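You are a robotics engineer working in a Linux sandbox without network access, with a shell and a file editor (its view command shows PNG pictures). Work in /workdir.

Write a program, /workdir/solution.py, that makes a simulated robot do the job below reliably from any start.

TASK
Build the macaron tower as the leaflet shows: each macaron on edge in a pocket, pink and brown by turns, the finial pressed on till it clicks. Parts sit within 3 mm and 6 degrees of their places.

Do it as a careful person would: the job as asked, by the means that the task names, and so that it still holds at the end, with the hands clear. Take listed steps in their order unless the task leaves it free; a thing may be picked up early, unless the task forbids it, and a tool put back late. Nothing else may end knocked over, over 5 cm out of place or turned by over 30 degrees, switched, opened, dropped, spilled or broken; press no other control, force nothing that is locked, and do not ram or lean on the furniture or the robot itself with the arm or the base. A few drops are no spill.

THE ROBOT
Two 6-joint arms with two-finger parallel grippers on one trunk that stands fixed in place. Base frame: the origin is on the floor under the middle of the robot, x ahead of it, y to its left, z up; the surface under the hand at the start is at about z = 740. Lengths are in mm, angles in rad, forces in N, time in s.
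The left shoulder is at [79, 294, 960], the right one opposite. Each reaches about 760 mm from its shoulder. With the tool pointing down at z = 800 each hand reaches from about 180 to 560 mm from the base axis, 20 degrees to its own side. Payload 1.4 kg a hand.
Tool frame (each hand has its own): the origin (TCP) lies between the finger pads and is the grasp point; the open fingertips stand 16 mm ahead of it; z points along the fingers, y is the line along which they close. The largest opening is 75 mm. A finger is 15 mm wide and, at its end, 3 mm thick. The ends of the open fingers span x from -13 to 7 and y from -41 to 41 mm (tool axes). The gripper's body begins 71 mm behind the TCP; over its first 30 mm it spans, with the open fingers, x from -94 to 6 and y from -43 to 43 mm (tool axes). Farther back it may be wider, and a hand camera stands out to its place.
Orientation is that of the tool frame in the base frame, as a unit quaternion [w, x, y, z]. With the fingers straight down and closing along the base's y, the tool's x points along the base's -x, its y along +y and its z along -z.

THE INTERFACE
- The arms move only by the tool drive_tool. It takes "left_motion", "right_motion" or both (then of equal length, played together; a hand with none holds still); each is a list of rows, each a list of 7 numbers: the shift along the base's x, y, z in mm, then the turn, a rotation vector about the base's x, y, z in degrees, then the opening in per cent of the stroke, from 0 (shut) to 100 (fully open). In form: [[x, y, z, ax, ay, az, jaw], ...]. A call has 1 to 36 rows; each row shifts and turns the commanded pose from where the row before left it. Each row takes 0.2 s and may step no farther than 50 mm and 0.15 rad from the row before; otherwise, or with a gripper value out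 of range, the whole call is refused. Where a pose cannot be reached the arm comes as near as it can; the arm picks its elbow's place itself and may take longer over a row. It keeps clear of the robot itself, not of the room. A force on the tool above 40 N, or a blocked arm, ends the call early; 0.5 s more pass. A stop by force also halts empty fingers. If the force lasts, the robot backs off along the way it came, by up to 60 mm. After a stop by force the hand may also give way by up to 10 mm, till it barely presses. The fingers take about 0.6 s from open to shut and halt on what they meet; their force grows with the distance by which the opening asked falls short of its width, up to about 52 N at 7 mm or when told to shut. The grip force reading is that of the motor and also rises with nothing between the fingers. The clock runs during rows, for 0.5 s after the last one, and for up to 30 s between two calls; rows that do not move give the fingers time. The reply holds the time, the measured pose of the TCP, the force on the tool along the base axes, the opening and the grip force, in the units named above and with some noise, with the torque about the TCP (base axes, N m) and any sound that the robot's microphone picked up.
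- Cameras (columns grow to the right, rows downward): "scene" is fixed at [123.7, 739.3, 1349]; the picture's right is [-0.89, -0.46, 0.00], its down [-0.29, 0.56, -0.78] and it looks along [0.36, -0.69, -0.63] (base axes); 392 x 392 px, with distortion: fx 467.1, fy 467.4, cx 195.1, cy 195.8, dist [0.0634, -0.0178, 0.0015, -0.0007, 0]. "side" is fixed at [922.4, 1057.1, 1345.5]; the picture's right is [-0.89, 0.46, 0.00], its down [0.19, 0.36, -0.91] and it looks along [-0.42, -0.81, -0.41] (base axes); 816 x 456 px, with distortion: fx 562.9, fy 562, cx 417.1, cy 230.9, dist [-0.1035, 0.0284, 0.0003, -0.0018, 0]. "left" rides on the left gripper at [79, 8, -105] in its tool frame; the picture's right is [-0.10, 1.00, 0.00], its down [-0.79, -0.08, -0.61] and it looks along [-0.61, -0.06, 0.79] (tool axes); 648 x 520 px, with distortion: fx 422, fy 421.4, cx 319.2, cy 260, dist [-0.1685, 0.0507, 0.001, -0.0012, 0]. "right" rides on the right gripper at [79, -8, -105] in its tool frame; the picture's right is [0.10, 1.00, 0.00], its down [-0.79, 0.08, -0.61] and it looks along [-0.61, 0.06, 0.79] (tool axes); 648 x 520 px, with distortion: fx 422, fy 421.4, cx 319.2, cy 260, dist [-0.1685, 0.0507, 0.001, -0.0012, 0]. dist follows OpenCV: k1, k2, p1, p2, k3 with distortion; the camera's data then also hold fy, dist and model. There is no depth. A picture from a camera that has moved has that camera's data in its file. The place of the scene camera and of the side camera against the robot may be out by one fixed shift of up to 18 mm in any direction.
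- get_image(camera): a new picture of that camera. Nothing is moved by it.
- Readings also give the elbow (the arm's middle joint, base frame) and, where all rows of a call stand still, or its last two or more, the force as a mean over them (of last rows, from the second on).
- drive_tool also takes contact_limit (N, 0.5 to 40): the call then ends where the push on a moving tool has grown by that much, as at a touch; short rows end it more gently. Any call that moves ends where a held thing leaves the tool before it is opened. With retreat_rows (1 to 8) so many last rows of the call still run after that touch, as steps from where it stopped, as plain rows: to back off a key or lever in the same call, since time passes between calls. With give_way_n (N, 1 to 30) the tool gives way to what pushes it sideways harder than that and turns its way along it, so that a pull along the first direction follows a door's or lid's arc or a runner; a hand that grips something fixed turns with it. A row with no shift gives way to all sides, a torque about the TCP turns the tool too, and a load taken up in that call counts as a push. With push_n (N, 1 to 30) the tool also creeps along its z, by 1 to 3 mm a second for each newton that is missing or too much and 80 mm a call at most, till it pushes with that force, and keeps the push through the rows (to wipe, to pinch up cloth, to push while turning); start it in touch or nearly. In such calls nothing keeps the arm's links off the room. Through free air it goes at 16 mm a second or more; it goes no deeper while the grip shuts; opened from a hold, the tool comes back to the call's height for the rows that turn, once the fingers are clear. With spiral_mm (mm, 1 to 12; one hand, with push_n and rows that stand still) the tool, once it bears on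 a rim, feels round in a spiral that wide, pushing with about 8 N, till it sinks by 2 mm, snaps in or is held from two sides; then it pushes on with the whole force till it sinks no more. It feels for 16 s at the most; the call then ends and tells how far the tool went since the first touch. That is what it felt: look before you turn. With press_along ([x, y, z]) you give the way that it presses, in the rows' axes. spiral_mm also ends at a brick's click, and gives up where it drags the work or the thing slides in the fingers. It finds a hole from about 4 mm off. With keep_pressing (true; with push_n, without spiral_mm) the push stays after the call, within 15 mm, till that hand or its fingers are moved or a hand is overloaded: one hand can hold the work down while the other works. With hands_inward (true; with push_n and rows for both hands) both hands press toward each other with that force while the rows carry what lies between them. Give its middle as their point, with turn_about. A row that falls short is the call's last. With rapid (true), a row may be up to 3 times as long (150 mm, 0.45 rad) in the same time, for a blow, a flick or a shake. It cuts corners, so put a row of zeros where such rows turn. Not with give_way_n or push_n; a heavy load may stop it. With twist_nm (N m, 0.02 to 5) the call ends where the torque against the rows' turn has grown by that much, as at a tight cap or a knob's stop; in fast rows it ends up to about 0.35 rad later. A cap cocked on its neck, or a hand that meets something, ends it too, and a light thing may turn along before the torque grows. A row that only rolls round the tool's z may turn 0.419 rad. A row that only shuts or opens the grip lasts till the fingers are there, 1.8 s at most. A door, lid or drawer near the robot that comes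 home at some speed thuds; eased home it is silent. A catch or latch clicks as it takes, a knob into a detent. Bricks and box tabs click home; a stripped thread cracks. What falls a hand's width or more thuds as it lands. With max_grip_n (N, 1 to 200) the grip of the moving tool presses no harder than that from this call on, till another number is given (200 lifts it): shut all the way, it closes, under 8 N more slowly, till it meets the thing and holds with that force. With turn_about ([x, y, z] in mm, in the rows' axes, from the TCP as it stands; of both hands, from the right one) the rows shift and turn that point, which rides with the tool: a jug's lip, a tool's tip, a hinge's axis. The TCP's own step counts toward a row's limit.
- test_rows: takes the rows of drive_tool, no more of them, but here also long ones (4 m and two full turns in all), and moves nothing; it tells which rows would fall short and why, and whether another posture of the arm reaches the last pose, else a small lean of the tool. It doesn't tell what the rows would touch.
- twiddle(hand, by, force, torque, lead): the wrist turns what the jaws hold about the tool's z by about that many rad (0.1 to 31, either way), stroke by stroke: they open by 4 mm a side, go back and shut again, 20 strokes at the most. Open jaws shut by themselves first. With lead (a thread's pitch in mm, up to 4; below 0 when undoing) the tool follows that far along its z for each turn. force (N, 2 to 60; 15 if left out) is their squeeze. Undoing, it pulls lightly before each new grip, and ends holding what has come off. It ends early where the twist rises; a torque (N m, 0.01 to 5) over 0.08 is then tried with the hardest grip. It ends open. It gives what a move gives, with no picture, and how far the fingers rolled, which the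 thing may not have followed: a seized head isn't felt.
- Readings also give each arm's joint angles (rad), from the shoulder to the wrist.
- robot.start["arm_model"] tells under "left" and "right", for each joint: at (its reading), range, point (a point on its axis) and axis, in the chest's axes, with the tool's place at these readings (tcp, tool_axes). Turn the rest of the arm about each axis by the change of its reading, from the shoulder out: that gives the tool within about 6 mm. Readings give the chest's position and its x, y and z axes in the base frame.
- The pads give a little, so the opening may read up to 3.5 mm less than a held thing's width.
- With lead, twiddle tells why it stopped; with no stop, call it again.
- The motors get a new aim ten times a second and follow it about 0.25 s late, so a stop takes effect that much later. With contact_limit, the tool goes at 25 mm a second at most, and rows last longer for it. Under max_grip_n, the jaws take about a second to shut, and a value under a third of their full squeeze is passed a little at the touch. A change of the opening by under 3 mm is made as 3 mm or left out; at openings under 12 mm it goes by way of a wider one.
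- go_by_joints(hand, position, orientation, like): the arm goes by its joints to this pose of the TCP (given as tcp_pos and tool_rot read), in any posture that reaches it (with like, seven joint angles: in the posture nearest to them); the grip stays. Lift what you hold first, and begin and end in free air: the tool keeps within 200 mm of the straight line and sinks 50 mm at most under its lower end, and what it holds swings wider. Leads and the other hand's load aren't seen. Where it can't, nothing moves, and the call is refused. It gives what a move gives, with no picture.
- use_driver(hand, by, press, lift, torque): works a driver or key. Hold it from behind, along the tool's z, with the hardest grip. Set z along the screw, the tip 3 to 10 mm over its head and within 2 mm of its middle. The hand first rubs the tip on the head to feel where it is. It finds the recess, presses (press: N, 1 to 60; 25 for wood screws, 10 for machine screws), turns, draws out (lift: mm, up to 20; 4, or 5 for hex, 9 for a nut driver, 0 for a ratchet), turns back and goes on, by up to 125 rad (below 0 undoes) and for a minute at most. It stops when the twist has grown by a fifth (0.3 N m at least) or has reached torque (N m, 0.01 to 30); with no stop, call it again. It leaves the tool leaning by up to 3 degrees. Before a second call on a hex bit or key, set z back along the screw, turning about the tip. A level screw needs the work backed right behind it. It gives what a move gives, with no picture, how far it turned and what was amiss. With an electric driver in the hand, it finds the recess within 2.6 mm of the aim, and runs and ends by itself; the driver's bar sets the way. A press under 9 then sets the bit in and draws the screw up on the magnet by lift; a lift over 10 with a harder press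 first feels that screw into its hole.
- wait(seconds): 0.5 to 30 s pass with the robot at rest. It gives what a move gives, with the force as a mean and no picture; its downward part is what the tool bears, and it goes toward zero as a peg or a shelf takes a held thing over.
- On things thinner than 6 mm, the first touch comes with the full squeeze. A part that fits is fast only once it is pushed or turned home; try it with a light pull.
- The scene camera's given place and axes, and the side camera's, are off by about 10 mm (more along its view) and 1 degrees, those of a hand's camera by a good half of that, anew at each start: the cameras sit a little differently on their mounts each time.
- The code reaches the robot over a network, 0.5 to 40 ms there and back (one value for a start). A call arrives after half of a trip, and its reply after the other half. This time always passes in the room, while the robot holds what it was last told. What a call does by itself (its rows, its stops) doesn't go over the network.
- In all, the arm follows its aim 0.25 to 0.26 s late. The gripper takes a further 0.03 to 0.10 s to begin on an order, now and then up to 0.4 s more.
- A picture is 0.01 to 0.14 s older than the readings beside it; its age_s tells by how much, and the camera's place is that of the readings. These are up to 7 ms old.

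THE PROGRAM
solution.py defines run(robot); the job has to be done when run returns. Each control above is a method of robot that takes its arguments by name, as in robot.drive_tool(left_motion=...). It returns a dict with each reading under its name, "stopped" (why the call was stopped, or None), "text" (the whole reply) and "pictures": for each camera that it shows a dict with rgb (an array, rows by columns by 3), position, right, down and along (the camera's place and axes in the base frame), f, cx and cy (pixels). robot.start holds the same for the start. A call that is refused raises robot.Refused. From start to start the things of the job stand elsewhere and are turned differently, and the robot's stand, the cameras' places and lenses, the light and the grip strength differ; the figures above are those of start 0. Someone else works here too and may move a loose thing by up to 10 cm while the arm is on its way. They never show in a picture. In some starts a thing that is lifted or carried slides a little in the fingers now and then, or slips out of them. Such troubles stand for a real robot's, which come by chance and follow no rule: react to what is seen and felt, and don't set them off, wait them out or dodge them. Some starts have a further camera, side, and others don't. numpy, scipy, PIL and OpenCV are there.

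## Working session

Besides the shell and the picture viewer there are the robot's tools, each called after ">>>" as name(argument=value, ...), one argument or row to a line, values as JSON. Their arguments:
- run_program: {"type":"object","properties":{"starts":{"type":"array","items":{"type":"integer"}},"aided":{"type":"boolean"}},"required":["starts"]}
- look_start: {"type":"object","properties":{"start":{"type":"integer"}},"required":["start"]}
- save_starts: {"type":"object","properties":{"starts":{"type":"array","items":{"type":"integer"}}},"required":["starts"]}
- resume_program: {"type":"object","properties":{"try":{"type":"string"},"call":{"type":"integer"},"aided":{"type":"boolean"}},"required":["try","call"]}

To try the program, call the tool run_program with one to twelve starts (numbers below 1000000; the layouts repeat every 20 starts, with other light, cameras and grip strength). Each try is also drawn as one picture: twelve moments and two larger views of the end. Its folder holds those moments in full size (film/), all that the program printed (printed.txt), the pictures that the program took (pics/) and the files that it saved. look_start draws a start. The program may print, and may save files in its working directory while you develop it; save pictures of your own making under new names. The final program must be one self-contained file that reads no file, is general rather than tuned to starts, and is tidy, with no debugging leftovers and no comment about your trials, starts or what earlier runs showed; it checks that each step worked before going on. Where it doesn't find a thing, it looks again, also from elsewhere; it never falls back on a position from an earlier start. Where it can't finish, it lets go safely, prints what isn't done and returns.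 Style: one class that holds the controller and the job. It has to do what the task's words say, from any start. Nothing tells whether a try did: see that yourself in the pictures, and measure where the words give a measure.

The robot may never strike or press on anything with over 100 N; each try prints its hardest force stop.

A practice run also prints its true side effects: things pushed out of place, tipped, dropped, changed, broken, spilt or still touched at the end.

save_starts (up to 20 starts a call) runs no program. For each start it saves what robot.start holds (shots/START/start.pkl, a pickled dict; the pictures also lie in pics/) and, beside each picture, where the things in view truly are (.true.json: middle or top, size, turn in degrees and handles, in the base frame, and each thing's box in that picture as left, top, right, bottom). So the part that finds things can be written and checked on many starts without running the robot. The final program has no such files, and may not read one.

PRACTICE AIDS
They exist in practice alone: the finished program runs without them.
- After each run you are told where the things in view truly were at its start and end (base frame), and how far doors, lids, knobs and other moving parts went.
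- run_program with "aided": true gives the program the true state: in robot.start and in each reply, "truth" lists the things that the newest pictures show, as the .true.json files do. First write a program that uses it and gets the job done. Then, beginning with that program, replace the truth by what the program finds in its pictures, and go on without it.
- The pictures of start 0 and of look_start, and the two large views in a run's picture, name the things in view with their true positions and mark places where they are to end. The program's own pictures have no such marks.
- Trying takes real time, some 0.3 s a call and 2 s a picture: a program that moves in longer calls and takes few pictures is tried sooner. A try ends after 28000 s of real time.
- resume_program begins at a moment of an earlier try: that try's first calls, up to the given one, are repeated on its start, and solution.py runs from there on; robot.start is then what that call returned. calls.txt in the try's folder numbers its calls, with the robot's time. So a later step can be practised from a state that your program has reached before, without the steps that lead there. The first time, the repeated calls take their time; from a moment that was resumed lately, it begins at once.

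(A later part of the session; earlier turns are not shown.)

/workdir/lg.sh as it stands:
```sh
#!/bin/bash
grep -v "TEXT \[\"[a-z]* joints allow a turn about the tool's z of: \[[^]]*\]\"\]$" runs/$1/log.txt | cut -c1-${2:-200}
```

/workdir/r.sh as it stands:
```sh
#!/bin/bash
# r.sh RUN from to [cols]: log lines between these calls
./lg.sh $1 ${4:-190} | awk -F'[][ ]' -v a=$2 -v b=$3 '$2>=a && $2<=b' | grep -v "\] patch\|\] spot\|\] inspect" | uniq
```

View /workdir/v/a.jpg

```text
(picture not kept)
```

```bash
cd /workdir; ./r.sh 031_start42 56 76 | cut -c1-200; grep -a "WAY.*finial" runs/031_start42/log.txt | head -7 | cut -c1-200; grep -a "DONE small" runs/031_start42/log.txt;  grep -a "WAY.*finial" runs/031_start42/log.txt | tail -2 | cut -c1-200
```

```text
[56 p23 131s] took large tier [ 1.17 -1.18  0.91 -0.28 -0.3  -0.35] 21.80 52.00
[60 p24 138s] refit large tier 140 1.00 [ 0.01 -0.   -0.    0.    0.03  0.  ]
[60 p24 138s] DONE centre [416.06  23.53 766.7 ]
[60 p24 138s] WAY left brown macaron [414.17 309.17 763.25] 2.29 22.00 [-0.11  0.58  1.93  0.6   1.59  1.41] [0.48 1.12 0.88 1.07 1.32 1.66] False False
[63 p25 154s] refit brown macaron 94 0.97 [-0.96  4.63  1.28  0.01 -0.75 -0.14]
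[68 p25 161s] took brown macaron [ 1.24 -0.83  0.05 -0.11 -0.11  0.2 ] 21.20 6.50
[70 p26 167s] refit large tier 10 0.08 [ 1.3   3.8   0.22 -0.88 -0.59 -0.68]
[70 p26 167s] refit large tier 108 0.97 [ 0.  0. -0.  0.  0.  0.]
[70 p26 167s] TROUBLE the large tier isn't where it was
[623 p152 1392s] WAY right finial [ 624.11 -386.51  750.25] 7.78 23.50 [ 0.05  1.3   0.78  0.93  2.06 -1.87] [ 0.99  0.78  1.91  0.36  2.12 -1.76] False False
[642 p156 1439s] WAY right finial [391.94 -43.11 750.84] 1.82 23.50 [0.48 1.05 1.21 1.03 1.4  1.02] [ 1.02  1.08  1.1   0.98  1.74 -1.46] False False
[659 p159 1486s] WAY left finial [372.07  71.23 758.41] 2.61 23.50 [ 0.66  0.56  1.98  0.28  1.6  -0.02] [ 0.07  0.91  1.35  0.56  1.59 -0.02] False False
[676 p162 1532s] WAY left finial [544.61 280.83 755.12] 1.22 23.50 [0.07 1.02 1.13 0.8  1.6  0.01] [-0.06  0.89  1.39  0.68  1.6   0.01] False False
[692 p165 1559s] WAY left finial [506.58 340.21 754.46] 0.99 23.50 [-0.06  0.87  1.43  0.66  1.6   0.05] [ 0.48  0.61  1.91  0.43  1.59 -0.02] False False
[708 p168 1589s] WAY left finial [388.3  140.13 754.85] 1.02 23.50 [ 0.48  0.59  1.94  0.41  1.59 -0.02] [-0.06  0.89  1.39  0.68  1.59 -0.02] False False
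[724 p171 1620s] WAY left finial [508.43 339.75 754.13] 0.98 23.50 [-0.06  0.88  1.41  0.67  1.6   0.  ] [0.48 0.61 1.91 0.43 1.6  0.  ] False False
[623 p152 1392s] DONE small [514.54  47.81 768.49]
[1557 p327 3171s] WAY left finial [507.15 338.72 753.91] 0.99 23.50 [-0.06  0.87  1.43  0.66  1.6   0.03] [ 0.48  0.61  1.91  0.43  1.59 -0.02] False False
[1574 p330 3200s] WAY left finial [390.56 139.31 755.  ] 1.01 23.50 [ 0.48  0.6   1.92  0.42  1.59 -0.02] [-0.06  0.89  1.39  0.68  1.59 -0.02] False False
```

```bash
cd /workdir && ls && wc -l src/*
```

```text
an5.py
an6.py
core.py
dbg.py
dev.py
e5.py
e6.py
e7.py
e8.py
ed.py
fit2.py
fit4.py
go.sh
kin.py
lay.py
lg.sh
lib0.py
m.py
mk.sh
off.py
old
pics
pl.py
r.sh
replay.py
rows.py
runs
sh.py
shots
sm.sh
solution.py
src
start0
t1.py
t10.py
t11.py
t12.py
t13.py
t14.py
t15.py
t16.py
t17.py
t18.py
t19.py
t2.py
t20.py
t21.py
t22.py
t23.py
t24.py
t25.py
t26.py
t27.py
t28.py
t29.py
t3.py
t30.py
t31.py
t32.py
t33.py
t4.py
t40.py
t41.py
t42.py
t43.py
t44.py
t45.py
t46.py
t47.py
t48.py
t49.py
t5.py
t50.py
t51.py
t52.py
t53.py
t54.py
t55.py
t56.py
t6.py
t7.py
t8.py
t9.py
v
vis0.py
  137 src/00_head.py
   46 src/10_const.py
   92 src/20_arm.py
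  118 src/30_move.py
  263 src/40_see.py
   36 src/45_outline.py
  193 src/50_find.py
  141 src/60_calib.py
  128 src/70_plan.py
  113 src/75_handle.py
  228 src/80_job.py
    4 src/90_run.py
 1499 total
```

```bash
cd /workdir && cat src/00_head* src/10_const* src/20_arm* src/30_move*
```

```text
"""Builds the macaron tower of the leaflet with two soft arms and their hand cameras.

Lengths are in mm, angles in rad and poses are 4 x 4 matrices. Every part is a body of
revolution about its own z axis. The joint readings only bring a hand near its work: each
grasp and each placing is steered by fitting the known shapes to that hand's pictures.
"""
import itertools
from copy import copy
from types import SimpleNamespace

import cv2
import numpy as np
from numpy.linalg import inv, norm
from scipy.optimize import least_squares

X, Y, Z = np.eye(3)
DEG = np.pi / 180


def record(**fields):
    """A bundle of fields that equals only itself."""
    return SimpleNamespace(identity=object(), **fields)


def frame(turn=(0, 0, 0), place=(0, 0, 0)):
    """A pose from a rotation vector (or matrix) and a position."""
    pose = np.eye(4)
    turn = np.asarray(turn, float)
    pose[:3, :3] = turn if turn.ndim == 2 else cv2.Rodrigues(turn)[0]
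    pose[:3, 3] = place
    return pose


def shift(*place):
    return frame(place=np.ravel(place))


def gap(a, b):
    """Shift and turn, along the outer axes, that lead from pose a to pose b."""
    return np.r_[b[:3, 3] - a[:3, 3], cv2.Rodrigues(b[:3, :3] @ a[:3, :3].T)[0].ravel()]


def moved(pose, step):
    """The pose after such a shift and turn."""
    return frame(frame(step[3:])[:3, :3] @ pose[:3, :3], pose[:3, 3] + step[:3])


def apply(pose, points):
    return np.asarray(points, float) @ pose[:3, :3].T + pose[:3, 3]


def unit(v):
    return v / (norm(v, axis=-1, keepdims=True) + 1e-12)


def heading(v):
    return np.arctan2(v[1], v[0])


def wrap(angle, period=2 * np.pi):
    return (angle + period / 2) % period - period / 2


def pointing(place, yaw=0.0, lean=0.0, roll=0.0):
    """Tool pose with the fingers down and tipped by lean toward yaw; unrolled, its camera trails behind."""
    return shift(place) @ frame(yaw * Z) @ frame((np.pi - lean) * Y) @ frame(-roll * Z)


def lying(place, yaw):
    """Pose of a body whose axis is level and points along yaw."""
    return shift(place) @ frame(yaw * Z) @ frame(np.pi / 2 * Y)


def levelled(pose):
    """The same body, spun about its axis so that its y axis is level."""
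    return pose @ frame(np.arctan2(-pose[2, 1], -pose[2, 0]) * Z)


def spins(notch):
    """All turns about z by multiples of this angle."""
    return np.array([frame(a * Z) for a in np.arange(0, 2 * np.pi - 0.01, notch)])


def spun_like(pose, like, notch):
    """The upright pose, spun by the multiple of notch that brings it nearest to like."""
    turn = heading(like[:, 0]) - heading(pose[:, 0])
    return pose @ frame((turn - wrap(turn, notch)) * Z)


def aligned(pose, goal):
    """The body at the goal's place and along the goal's axis, either way round, turned as little as can be."""
    axis = goal[:3, 2] * np.sign(goal[:3, 2] @ pose[:3, 2])
    normal = np.cross(pose[:3, 2], axis)
    return moved(pose, np.r_[goal[:3, 3] - pose[:3, 3], unit(normal) * np.arctan2(norm(normal), pose[:3, 2] @ axis)])


def blur(image, sigma):
    return cv2.GaussianBlur(image, (0, 0), sigma)


def sample(image, pixels):
    """Image values between the pixels."""
    at = np.clip(pixels, -9, 9999).astype(np.float32).reshape(-1, pixels.shape[-2], 2)
    values = cv2.remap(image, at, None, cv2.INTER_LINEAR, borderMode=cv2.BORDER_REPLICATE)
    return values.reshape(pixels.shape[:-1] + image.shape[2:])


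def solid(*profile):
    """A convex body of revolution from its (radius, height) corners, listed upward."""
    corners = np.array([(0, profile[0][1]), *profile, (0, profile[-1][1])], float)
    sides = np.diff(corners, axis=0)
    normals = unit(sides @ [[0, -1], [1, 0]])
    ring = np.exp(2j * np.pi * np.arange(48) / 48)
    skin = np.array([(r * at.real, r * at.imag, z) for r, z in profile for at in ring])
    return record(normals=normals, offsets=(normals * corners[:-1]).sum(1), skin=skin,
                           size=norm(corners, axis=1).max())


def post(radius, low, high):
    return solid((radius, low), (radius, high))


def ball(radius, height):
    return solid(*[(radius * np.cos(a), height + radius * np.sin(a)) for a in np.linspace(-1.45, 1.45, 13)])


def fixture(name, place, *bodies):
    """Something that is only in the way."""
    return record(name=name, colour=None, pose=shift(place), parts=bodies, solids=bodies)


def barrier(name, edge, toward, *profiles):
    """A straight obstacle, as the side of a huge round one; each profile lists (overhang, height) corners."""
    huge = 1e6
    return fixture(name, edge - huge * toward, *[solid(*[(huge + out, z) for out, z in corners]) for corners in profiles])


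class TowerBuilder:
    STROKE, HOVER = 75.0, 42.0  # the widest opening; how far over its work a hand arrives
    PARKED = np.array([0, -0.3, 1.15, 0.45, np.pi / 2, 0])  # an arm raised high above the other one's work
    LEVER = np.array([450.0, 320, 210, 150, 255, 256])  # how much a rad of each joint counts as travel

    FEEL, PRESS = 7, 30  # the pushes in N that set a part on its peg and that click the finial home
    EASE, NOTCH = 3.0, 7.5 * DEG  # how far each finger backs off to let go; the step between the grasps that are tried

    # The tiers, measured from the top of their plates. Pockets lie on a ring, the first one along x. Turned by
    # any multiple of its notch, a tier has a pocket in line with a pink one and one of each tier between.
    TIERS = {"large tier": dict(pockets=8, ring=76.0, rim=98.0, base=26.0, notch=360 * DEG, colours=("pink", "brown")),
             "medium tier": dict(pockets=6, ring=56.0, rim=77.0, base=4.0, notch=30 * DEG, colours=("green",)),
             "small tier": dict(pockets=3, ring=39.0, rim=60.0, base=4.0, notch=60 * DEG, colours=("yellow",))}
    POCKET, WALL, WALL_TOP = (12.2, 19.4), 2.5, 9.0  # inner half sizes along and across the ring's radius
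    PLAY = np.array([0, 2.4, 1.0])  # of a macaron in its pocket: down, along and across
    COLUMN, COLUMN_TOP, PEG_TOP = 11.0, 52.0, 64.0
    RADIUS, THICK, TRAY_FLOOR = 20.5, 22.0, 4.0  # of a macaron, and where it stands in its tray
    KNOB, FINIAL = 11.75, 38.2  # the radius and the length of the finial
    LEAFLET = 420  # its width; it stands behind the parts and leans away
    SPACING = 1.2  # between the points at which an outline is looked for
    COUNTS = {"pink": 4, "brown": 4, "green": 6, "yellow": 3, "gold": 1}
    HUES = {"pink": 16 * DEG, "brown": 41 * DEG, "gold": 70 * DEG, "yellow": 78 * DEG, "green": 112 * DEG}

    # A finger's cross sections: tool z, x of its far edge, thickness. Its near side is flat.
    FINGER = np.array([(16, -3.5, 1.0), (-16.8, -29.2, 6.7), (-45, -51.3, 18.2), (-60, -80, 22.5)])
    FINGER_SIDE = 6.0

    def __init__(self, robot):
        self.robot = robot
        self.reply = robot.start
        self.random = np.random.default_rng(0)
        self.table = 740.0
        self.left, self.right = self.arms = [self.make_arm(hand) for hand in ("left", "right")]
        self.tiers = [self.make_tier(name) for name in self.TIERS]
        self.parts, self.tower, self.trays, self.missing, self.sightings = [], [], [], [], []
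        chest = robot.start["chest position"][2]
        self.trunk = [barrier("crossbar", 166 * X, X, [(0, chest - 157), (0, chest - 87)])]
        self.trunk += [fixture("shoulder", arm.base, post(48, -46, 90)) for arm in self.arms]
        self.room, self.leaflet, self.area, self.way, self.shunned, self.clicked = [], None, None, None, [], False

    @property
    def things(self):
        """All that is known to stand around."""
        known = self.tiers + self.parts + self.trays + self.trunk + self.room
        return [thing for thing in known if thing.pose is not None and thing not in (self.left.held, self.right.held)]

    # ---------------------------------------------------------------- arm model

    def make_arm(self, hand):
        """The arm's chain, laid out at the posture where its forearm and tool point straight ahead."""
        start = self.robot.start
        model, used = start["arm_model"][hand], [0, 1, 3, 4, 5, 6]
        chest = np.array(start["chest position"])
        at, axes = np.array(model["at"])[used], unit(np.array(model["axis"])[used])
        points = np.array(model["point"])[used] + chest
        zero = np.array([0, 0, np.pi / 2, 0, np.pi / 2, 0])
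        turned, pivots, signs = np.eye(4), [], []
        for point, axis, angle, along in zip(points, axes, zero - at, (Z, Y, Y, Y, Z, X)):
            pivots.append(apply(turned, point))
            signs.append(np.sign(turned[:3, :3] @ axis @ along))
            turned = turned @ shift(point) @ frame(axis * angle) @ shift(-point)
        pivots.append(apply(turned, np.array(model["tcp"]) + chest))
        pivots[4] = pivots[5] = np.array([pivots[4][0], pivots[4][1], pivots[5][2]])
        arm = record(name=hand, side=1 if hand == "left" else -1, base=pivots[0], zero=zero,
                              links=np.diff(pivots, axis=0) * [1, 0, 1], signs=np.array(signs),
                              limits=np.array(model["range"])[used], errors=np.zeros(16), held=None, grasp=None, origin=None,
                              jaw=self.STROKE, width=start[hand + "_width"])
        arm.q = self.solve(arm, self.read_pose(arm, start))
        arm.mount = inv(self.read_pose(arm, start)) @ self.camera_pose(start["pictures"][hand])
        arm.eye, arm.optics = arm.mount.copy(), self.optics(start["pictures"][hand])
        return arm

    @staticmethod
    def read_pose(arm, reply):
        w, *v = reply[arm.name + "_tool_rot"]
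        return frame(2 * np.arctan2(norm(v), w) * unit(np.array(v)), reply[arm.name + "_tcp_pos"])

    @staticmethod
    def camera_pose(picture):
        u, _, v = np.linalg.svd(np.array([picture["right"], picture["down"], picture["along"]]).T)
        return frame(u @ v, picture["position"])

    @staticmethod
    def chain(arm, q):
        """Tool pose, joint axes and joint places of the ideal arm at the joint angles q."""
        turn, place, axes, places = np.eye(3), arm.base, [], []
        for axis, sign, angle, link in zip((Z, Y, Y, Y, Z, X), arm.signs, q - arm.zero, arm.links):
            axes.append(turn @ axis * sign)
            places.append(place)
            turn = turn @ cv2.Rodrigues(axis * sign * angle)[0]
            place = place + turn @ link
        return frame(turn @ np.array([[0, 0, 1], [0, 1, 0], [-1, 0, 0]]), place), np.array(axes), np.array(places)

    @staticmethod
    def solve(arm, tool):
        """Joint angles of the ideal arm for a tool pose; beyond its reach the elbow is straight."""
        turn = tool[:3, :3] @ np.array([[0, 0, -1], [0, 1, 0], [1, 0, 0]])
        wrist = tool[:3, 3] - turn @ arm.links[5] - arm.base
        yaw = heading(wrist)
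        c, s = np.cos(yaw), np.sin(yaw)
        rest = np.array([[c, s, 0], [-s, c, 0], [0, 0, 1]]) @ turn
        pitch = np.arctan2(-rest[2, 0], rest[0, 0])
        offset, upper, fore, last = arm.links[:4, 0] - 1j * arm.links[:4, 2]
        span = np.hypot(*wrist[:2]) - 1j * wrist[2] - offset - last * np.exp(1j * pitch)
        bend = (abs(span) ** 2 - abs(upper) ** 2 - abs(fore) ** 2) / (2 * abs(upper) * abs(fore))
        elbow = np.arccos(min(max(bend, -1), 1)) - np.angle(fore / upper)
        shoulder = np.angle(span) - np.angle(upper + fore * np.exp(1j * elbow))
        angles = [yaw, wrap(shoulder), elbow, wrap(pitch - shoulder - elbow), np.arcsin(min(max(rest[1, 0], -1), 1)),
                  np.arctan2(-rest[1, 2], rest[1, 1])]
        return arm.zero + arm.signs * angles

    @staticmethod
    def slack(arm, q):
        """How far the joints are from their limits, and the elbow from being straight."""
        return min((q - arm.limits[:, 0]).min(), (arm.limits[:, 1] - q).min(), (q[2] - 0.55) / 2)

    def weight_torques(self, arm, q):
        """Roughly what gravity asks of the four joints that sag, in N m, beyond a middling posture."""
        tool, axes, places = self.chain(arm, q)
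        masses = np.array([1.3, 1.0, 0.5, 0.9])
        middles = np.array([places[1:3].mean(0), places[2:4].mean(0), places[4], apply(tool, (-35, 0, -100))])
        levers = [masses[first:] @ (middles[first:] - places[joint]) for first, joint in ((0, 1), (1, 2), (2, 3), (3, 4))]
        return np.array([axis[1] * lever[0] - axis[0] * lever[1] for axis, lever in zip(axes[1:], levers)]) / 102 - [8.5, 4.5, 0, 0]

    def misreading(self, arm, q, errors):
        """True minus read joint angles: an offset for each joint, and the sag under gravity."""
        return errors[:6] + np.r_[0, errors[6:10] * self.weight_torques(arm, q), 0]

    def hand_at(self, arm, q=None, errors=None):
        """Where the fingers truly are at these readings."""
        q, errors = arm.q if q is None else q, arm.errors if errors is None else errors
        return self.chain(arm, q + self.misreading(arm, q, errors))[0] @ frame(errors[13:], errors[10:13])

    def readings_for(self, arm, hand):
        """The readings at which the fingers truly are at this pose."""
        true = self.solve(arm, hand @ inv(frame(arm.errors[13:], arm.errors[10:13])))
        return true - self.misreading(arm, true - arm.errors[:6], arm.errors)

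    # ---------------------------------------------------------------- motion

    def drive(self, arm, steps, jaw=None, **options):
        """Sends the steps as rows, cut to length; a stop that no option asked for is an error."""
        arm.jaw = arm.jaw if jaw is None else float(np.clip(jaw, 0, self.STROKE))
        rows = []
        for step in np.array(steps, float):
            parts = int(max(norm(step[:3]) / 48, norm(step[3:]) / 0.145)) + 1
            rows += [[*(step[:3] / parts).tolist(), *(step[3:] / parts / DEG).tolist(), arm.jaw / self.STROKE * 100]] * parts
        for first in range(0, len(rows), 36):
            self.reply = self.robot.drive_tool(**{arm.name + "_motion": rows[first:first + 36]}, **options)
            arm.q, arm.width = self.solve(arm, self.read_pose(arm, self.reply)), self.reply[arm.name + "_width"]
            self.clicked |= any(sound in str(self.reply.get("heard")) for sound in ("snap", "click"))
            if self.reply["stopped"] and not {"contact_limit", "push_n"} & set(options):
                raise RuntimeError(f"the {arm.name} arm was stopped: {self.reply['stopped']}")

    def follow(self, arm, path, pace=36.0, rest=2, **options):
        """Runs through these readings from where the arm is, easing in and out; pace is in mm a row."""
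        path = np.array([arm.q, *path])
        lengths = np.r_[0, np.cumsum(norm(np.diff(path, axis=0) * self.LEVER, axis=1) + 1e-6)]
        count = int(lengths[-1] / pace) + 3
        speeds = np.minimum(np.minimum(np.arange(1, count + 1), np.arange(count, 0, -1)), 3)
        marks = np.r_[0, np.cumsum(speeds)] / speeds.sum() * lengths[-1]
        poses = [self.chain(arm, q)[0] for q in np.array([np.interp(marks, lengths, angles) for angles in path.T]).T]
        self.drive(arm, [gap(a, b) for a, b in zip(poses, poses[1:])] + [np.zeros(6)] * rest, **options)

    def straight(self, arm, start, goal):
        """Readings along the straight line between two poses of the hand."""
        step = gap(start, goal)
        count = int(norm(step[:3]) / 12 + norm(step[3:]) / 0.1) + 1
        return [self.readings_for(arm, moved(start, step * at / count)) for at in range(1, count + 1)]

    def upward(self, arm, height):
        """Readings straight up from where the hand is, as far as the arm can follow."""
        hand = self.hand_at(arm)
        return list(itertools.takewhile(lambda q: self.slack(arm, q) > 0, self.straight(arm, hand, shift(height * Z) @ hand)))

    def approach(self, arm, goal, heights, **options):
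        """Brings the hand to these heights above the goal; each call also mends part of the error left so far."""
        last = self.hand_at(arm)[2, 3] - goal[2, 3]
        for height in heights:
            was, aim = (self.chain(arm, self.readings_for(arm, shift(up * Z) @ goal))[0] for up in (last, height))
            error = gap(self.chain(arm, arm.q)[0], was)
            if norm(error[:3]) > 25:
                raise RuntimeError(f"the {arm.name} hand is too far off its work")
            gains = np.interp(norm(error[:3]), (1, 3), (0.6, 0.95)), np.interp(norm(error[3:]), (0.01, 0.03), (0.3, 0.9))
            step = gap(was, aim) + error * np.repeat(gains, 3)
            count = 2 + int(norm(step[:3]) / 9 + norm(step[3:]) / 0.06)
            self.drive(arm, [step / count] * count + [np.zeros(6)] * (count > 2), **options)
            last = height

    def hand_points(self, arm, width):
        """Points on the fingers, the gripper's body and the camera with its stalk."""
        body = np.mgrid[-94:7:12.5, -48:49:12, -92:-66:25].reshape(3, -1).T
        motor = [(-44 + 32 * np.cos(a), 32 * np.sin(a), z) for a in np.arange(0, 6.2, 0.52) for z in (-130, -170, -210)]
        camera = apply(arm.mount, np.mgrid[-13:14:13, -13:14:13, -38:-11:13].reshape(3, -1).T)
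        stalk = np.linspace((-10, 0, -119), (80, 0, -119), 8)
        return np.vstack([self.finger_points(width, np.linspace(16, -66, 16)), body, motor, camera, stalk])

    def clearance(self, arm, postures, points, ignore=(), sunk=0.0):
        """How near these points of the hand, and the wrist, come to the table and the things in each posture."""
        clouds, around = [], 38 * np.vstack([np.eye(3), -np.eye(3)])
        for q in postures:
            _, axes, places = self.chain(arm, q + self.misreading(arm, q, arm.errors))
            clouds.append(np.vstack([apply(self.hand_at(arm, q), points), places[4] - 70 * axes[4] + around, places[3] + around]))
        clouds = np.array(clouds)
        nearest = clouds[..., 2] - self.table + sunk
        for thing in self.things:
            if thing not in ignore:
                near = norm(clouds - thing.pose[:3, 3], axis=-1) < max(body.size for body in thing.solids) + 30
                if near.any():
                    nearest[near] = np.minimum(nearest[near], self.distance(clouds[near], [thing]))
        return nearest.min(1)

    def travel(self, arm, goal, rise=0.0, **options):
        """Goes straight up by rise and then to a pose, lifting and swinging the arm at its shoulder to clear all things."""
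        lead, end = self.upward(arm, rise) if rise else [], self.readings_for(arm, goal)
        begin, points = lead[-1] if lead else arm.q, self.hand_points(arm, max(arm.width, options.get("jaw", 0)))
        if arm.held:
            points = np.vstack([points] + [apply(arm.grasp, body.skin[::3]) for body in arm.held.solids])

        def spare(path):
            """The room beyond a margin that grows from both ends of the path; nearly touching counts tenfold."""
            room = self.clearance(arm, path, points)
            gone = np.r_[0, np.cumsum(norm(np.diff(path, axis=0) * self.LEVER, axis=1))]
            margin = np.minimum(22, np.minimum(room[0] + 0.2 * gone, room[-1] + 0.2 * (gone[-1] - gone)) - 2)
            return (room - margin).min() + 10 * min(0, room.min() - min(5, room[0] - 3, room[-1] - 3))

        at = np.linspace(0, 1, 121)[:, None]
        across, arch = np.clip(1.4 * at - 0.2, 0, 1), np.minimum(1, 4 * np.minimum(at, 1 - at))
        detours, best = itertools.product(np.arange(0, 0.75, 0.07), (0, 0.2, 0.4), (0, 0.25, -0.2, -0.4)), (-22, None)
        for lift, draw, swing in sorted(detours, key=lambda detour: np.abs(detour).sum()):
            path = begin + (end - begin) * (across if lift else at) + arch * [arm.side * swing, -lift - draw, draw, 0.6 * lift, 0, 0]
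            path[1:-1] = np.clip(path[1:-1], np.minimum(arm.limits[:, 0] + 0.03, np.minimum(begin, end)),
                                 np.maximum(arm.limits[:, 1] - 0.03, np.maximum(begin, end)))
            if spare(path[::8]) > best[0] + 1:
                best = max(best, (spare(path), path), key=lambda rated: rated[0])
            if best[0] > -1:
                break
        if best[1] is None:
            raise RuntimeError(f"the {arm.name} arm has no free way")
        self.follow(arm, [*lead, *best[1][1:]], **options)

    def azimuth(self, arm, point):
        return heading(point - arm.base)

    def above(self, arm, yaw, reach, height, lean=0.0, roll=0.0):
        """A pose of the hand over the table, told from its own shoulder; yaw and roll count outward."""
        place = np.r_[arm.base[:2] + reach * np.array([np.cos(yaw), np.sin(yaw * arm.side)]), self.table + height]
        return pointing(place, yaw * arm.side, lean, roll * arm.side)

    def park(self, arm):
        if norm(arm.q - self.PARKED) > 0.3:
            self.travel(arm, self.hand_at(arm, self.PARKED), rest=0)

    def other(self, arm):
        return self.left if arm is self.right else self.right
```

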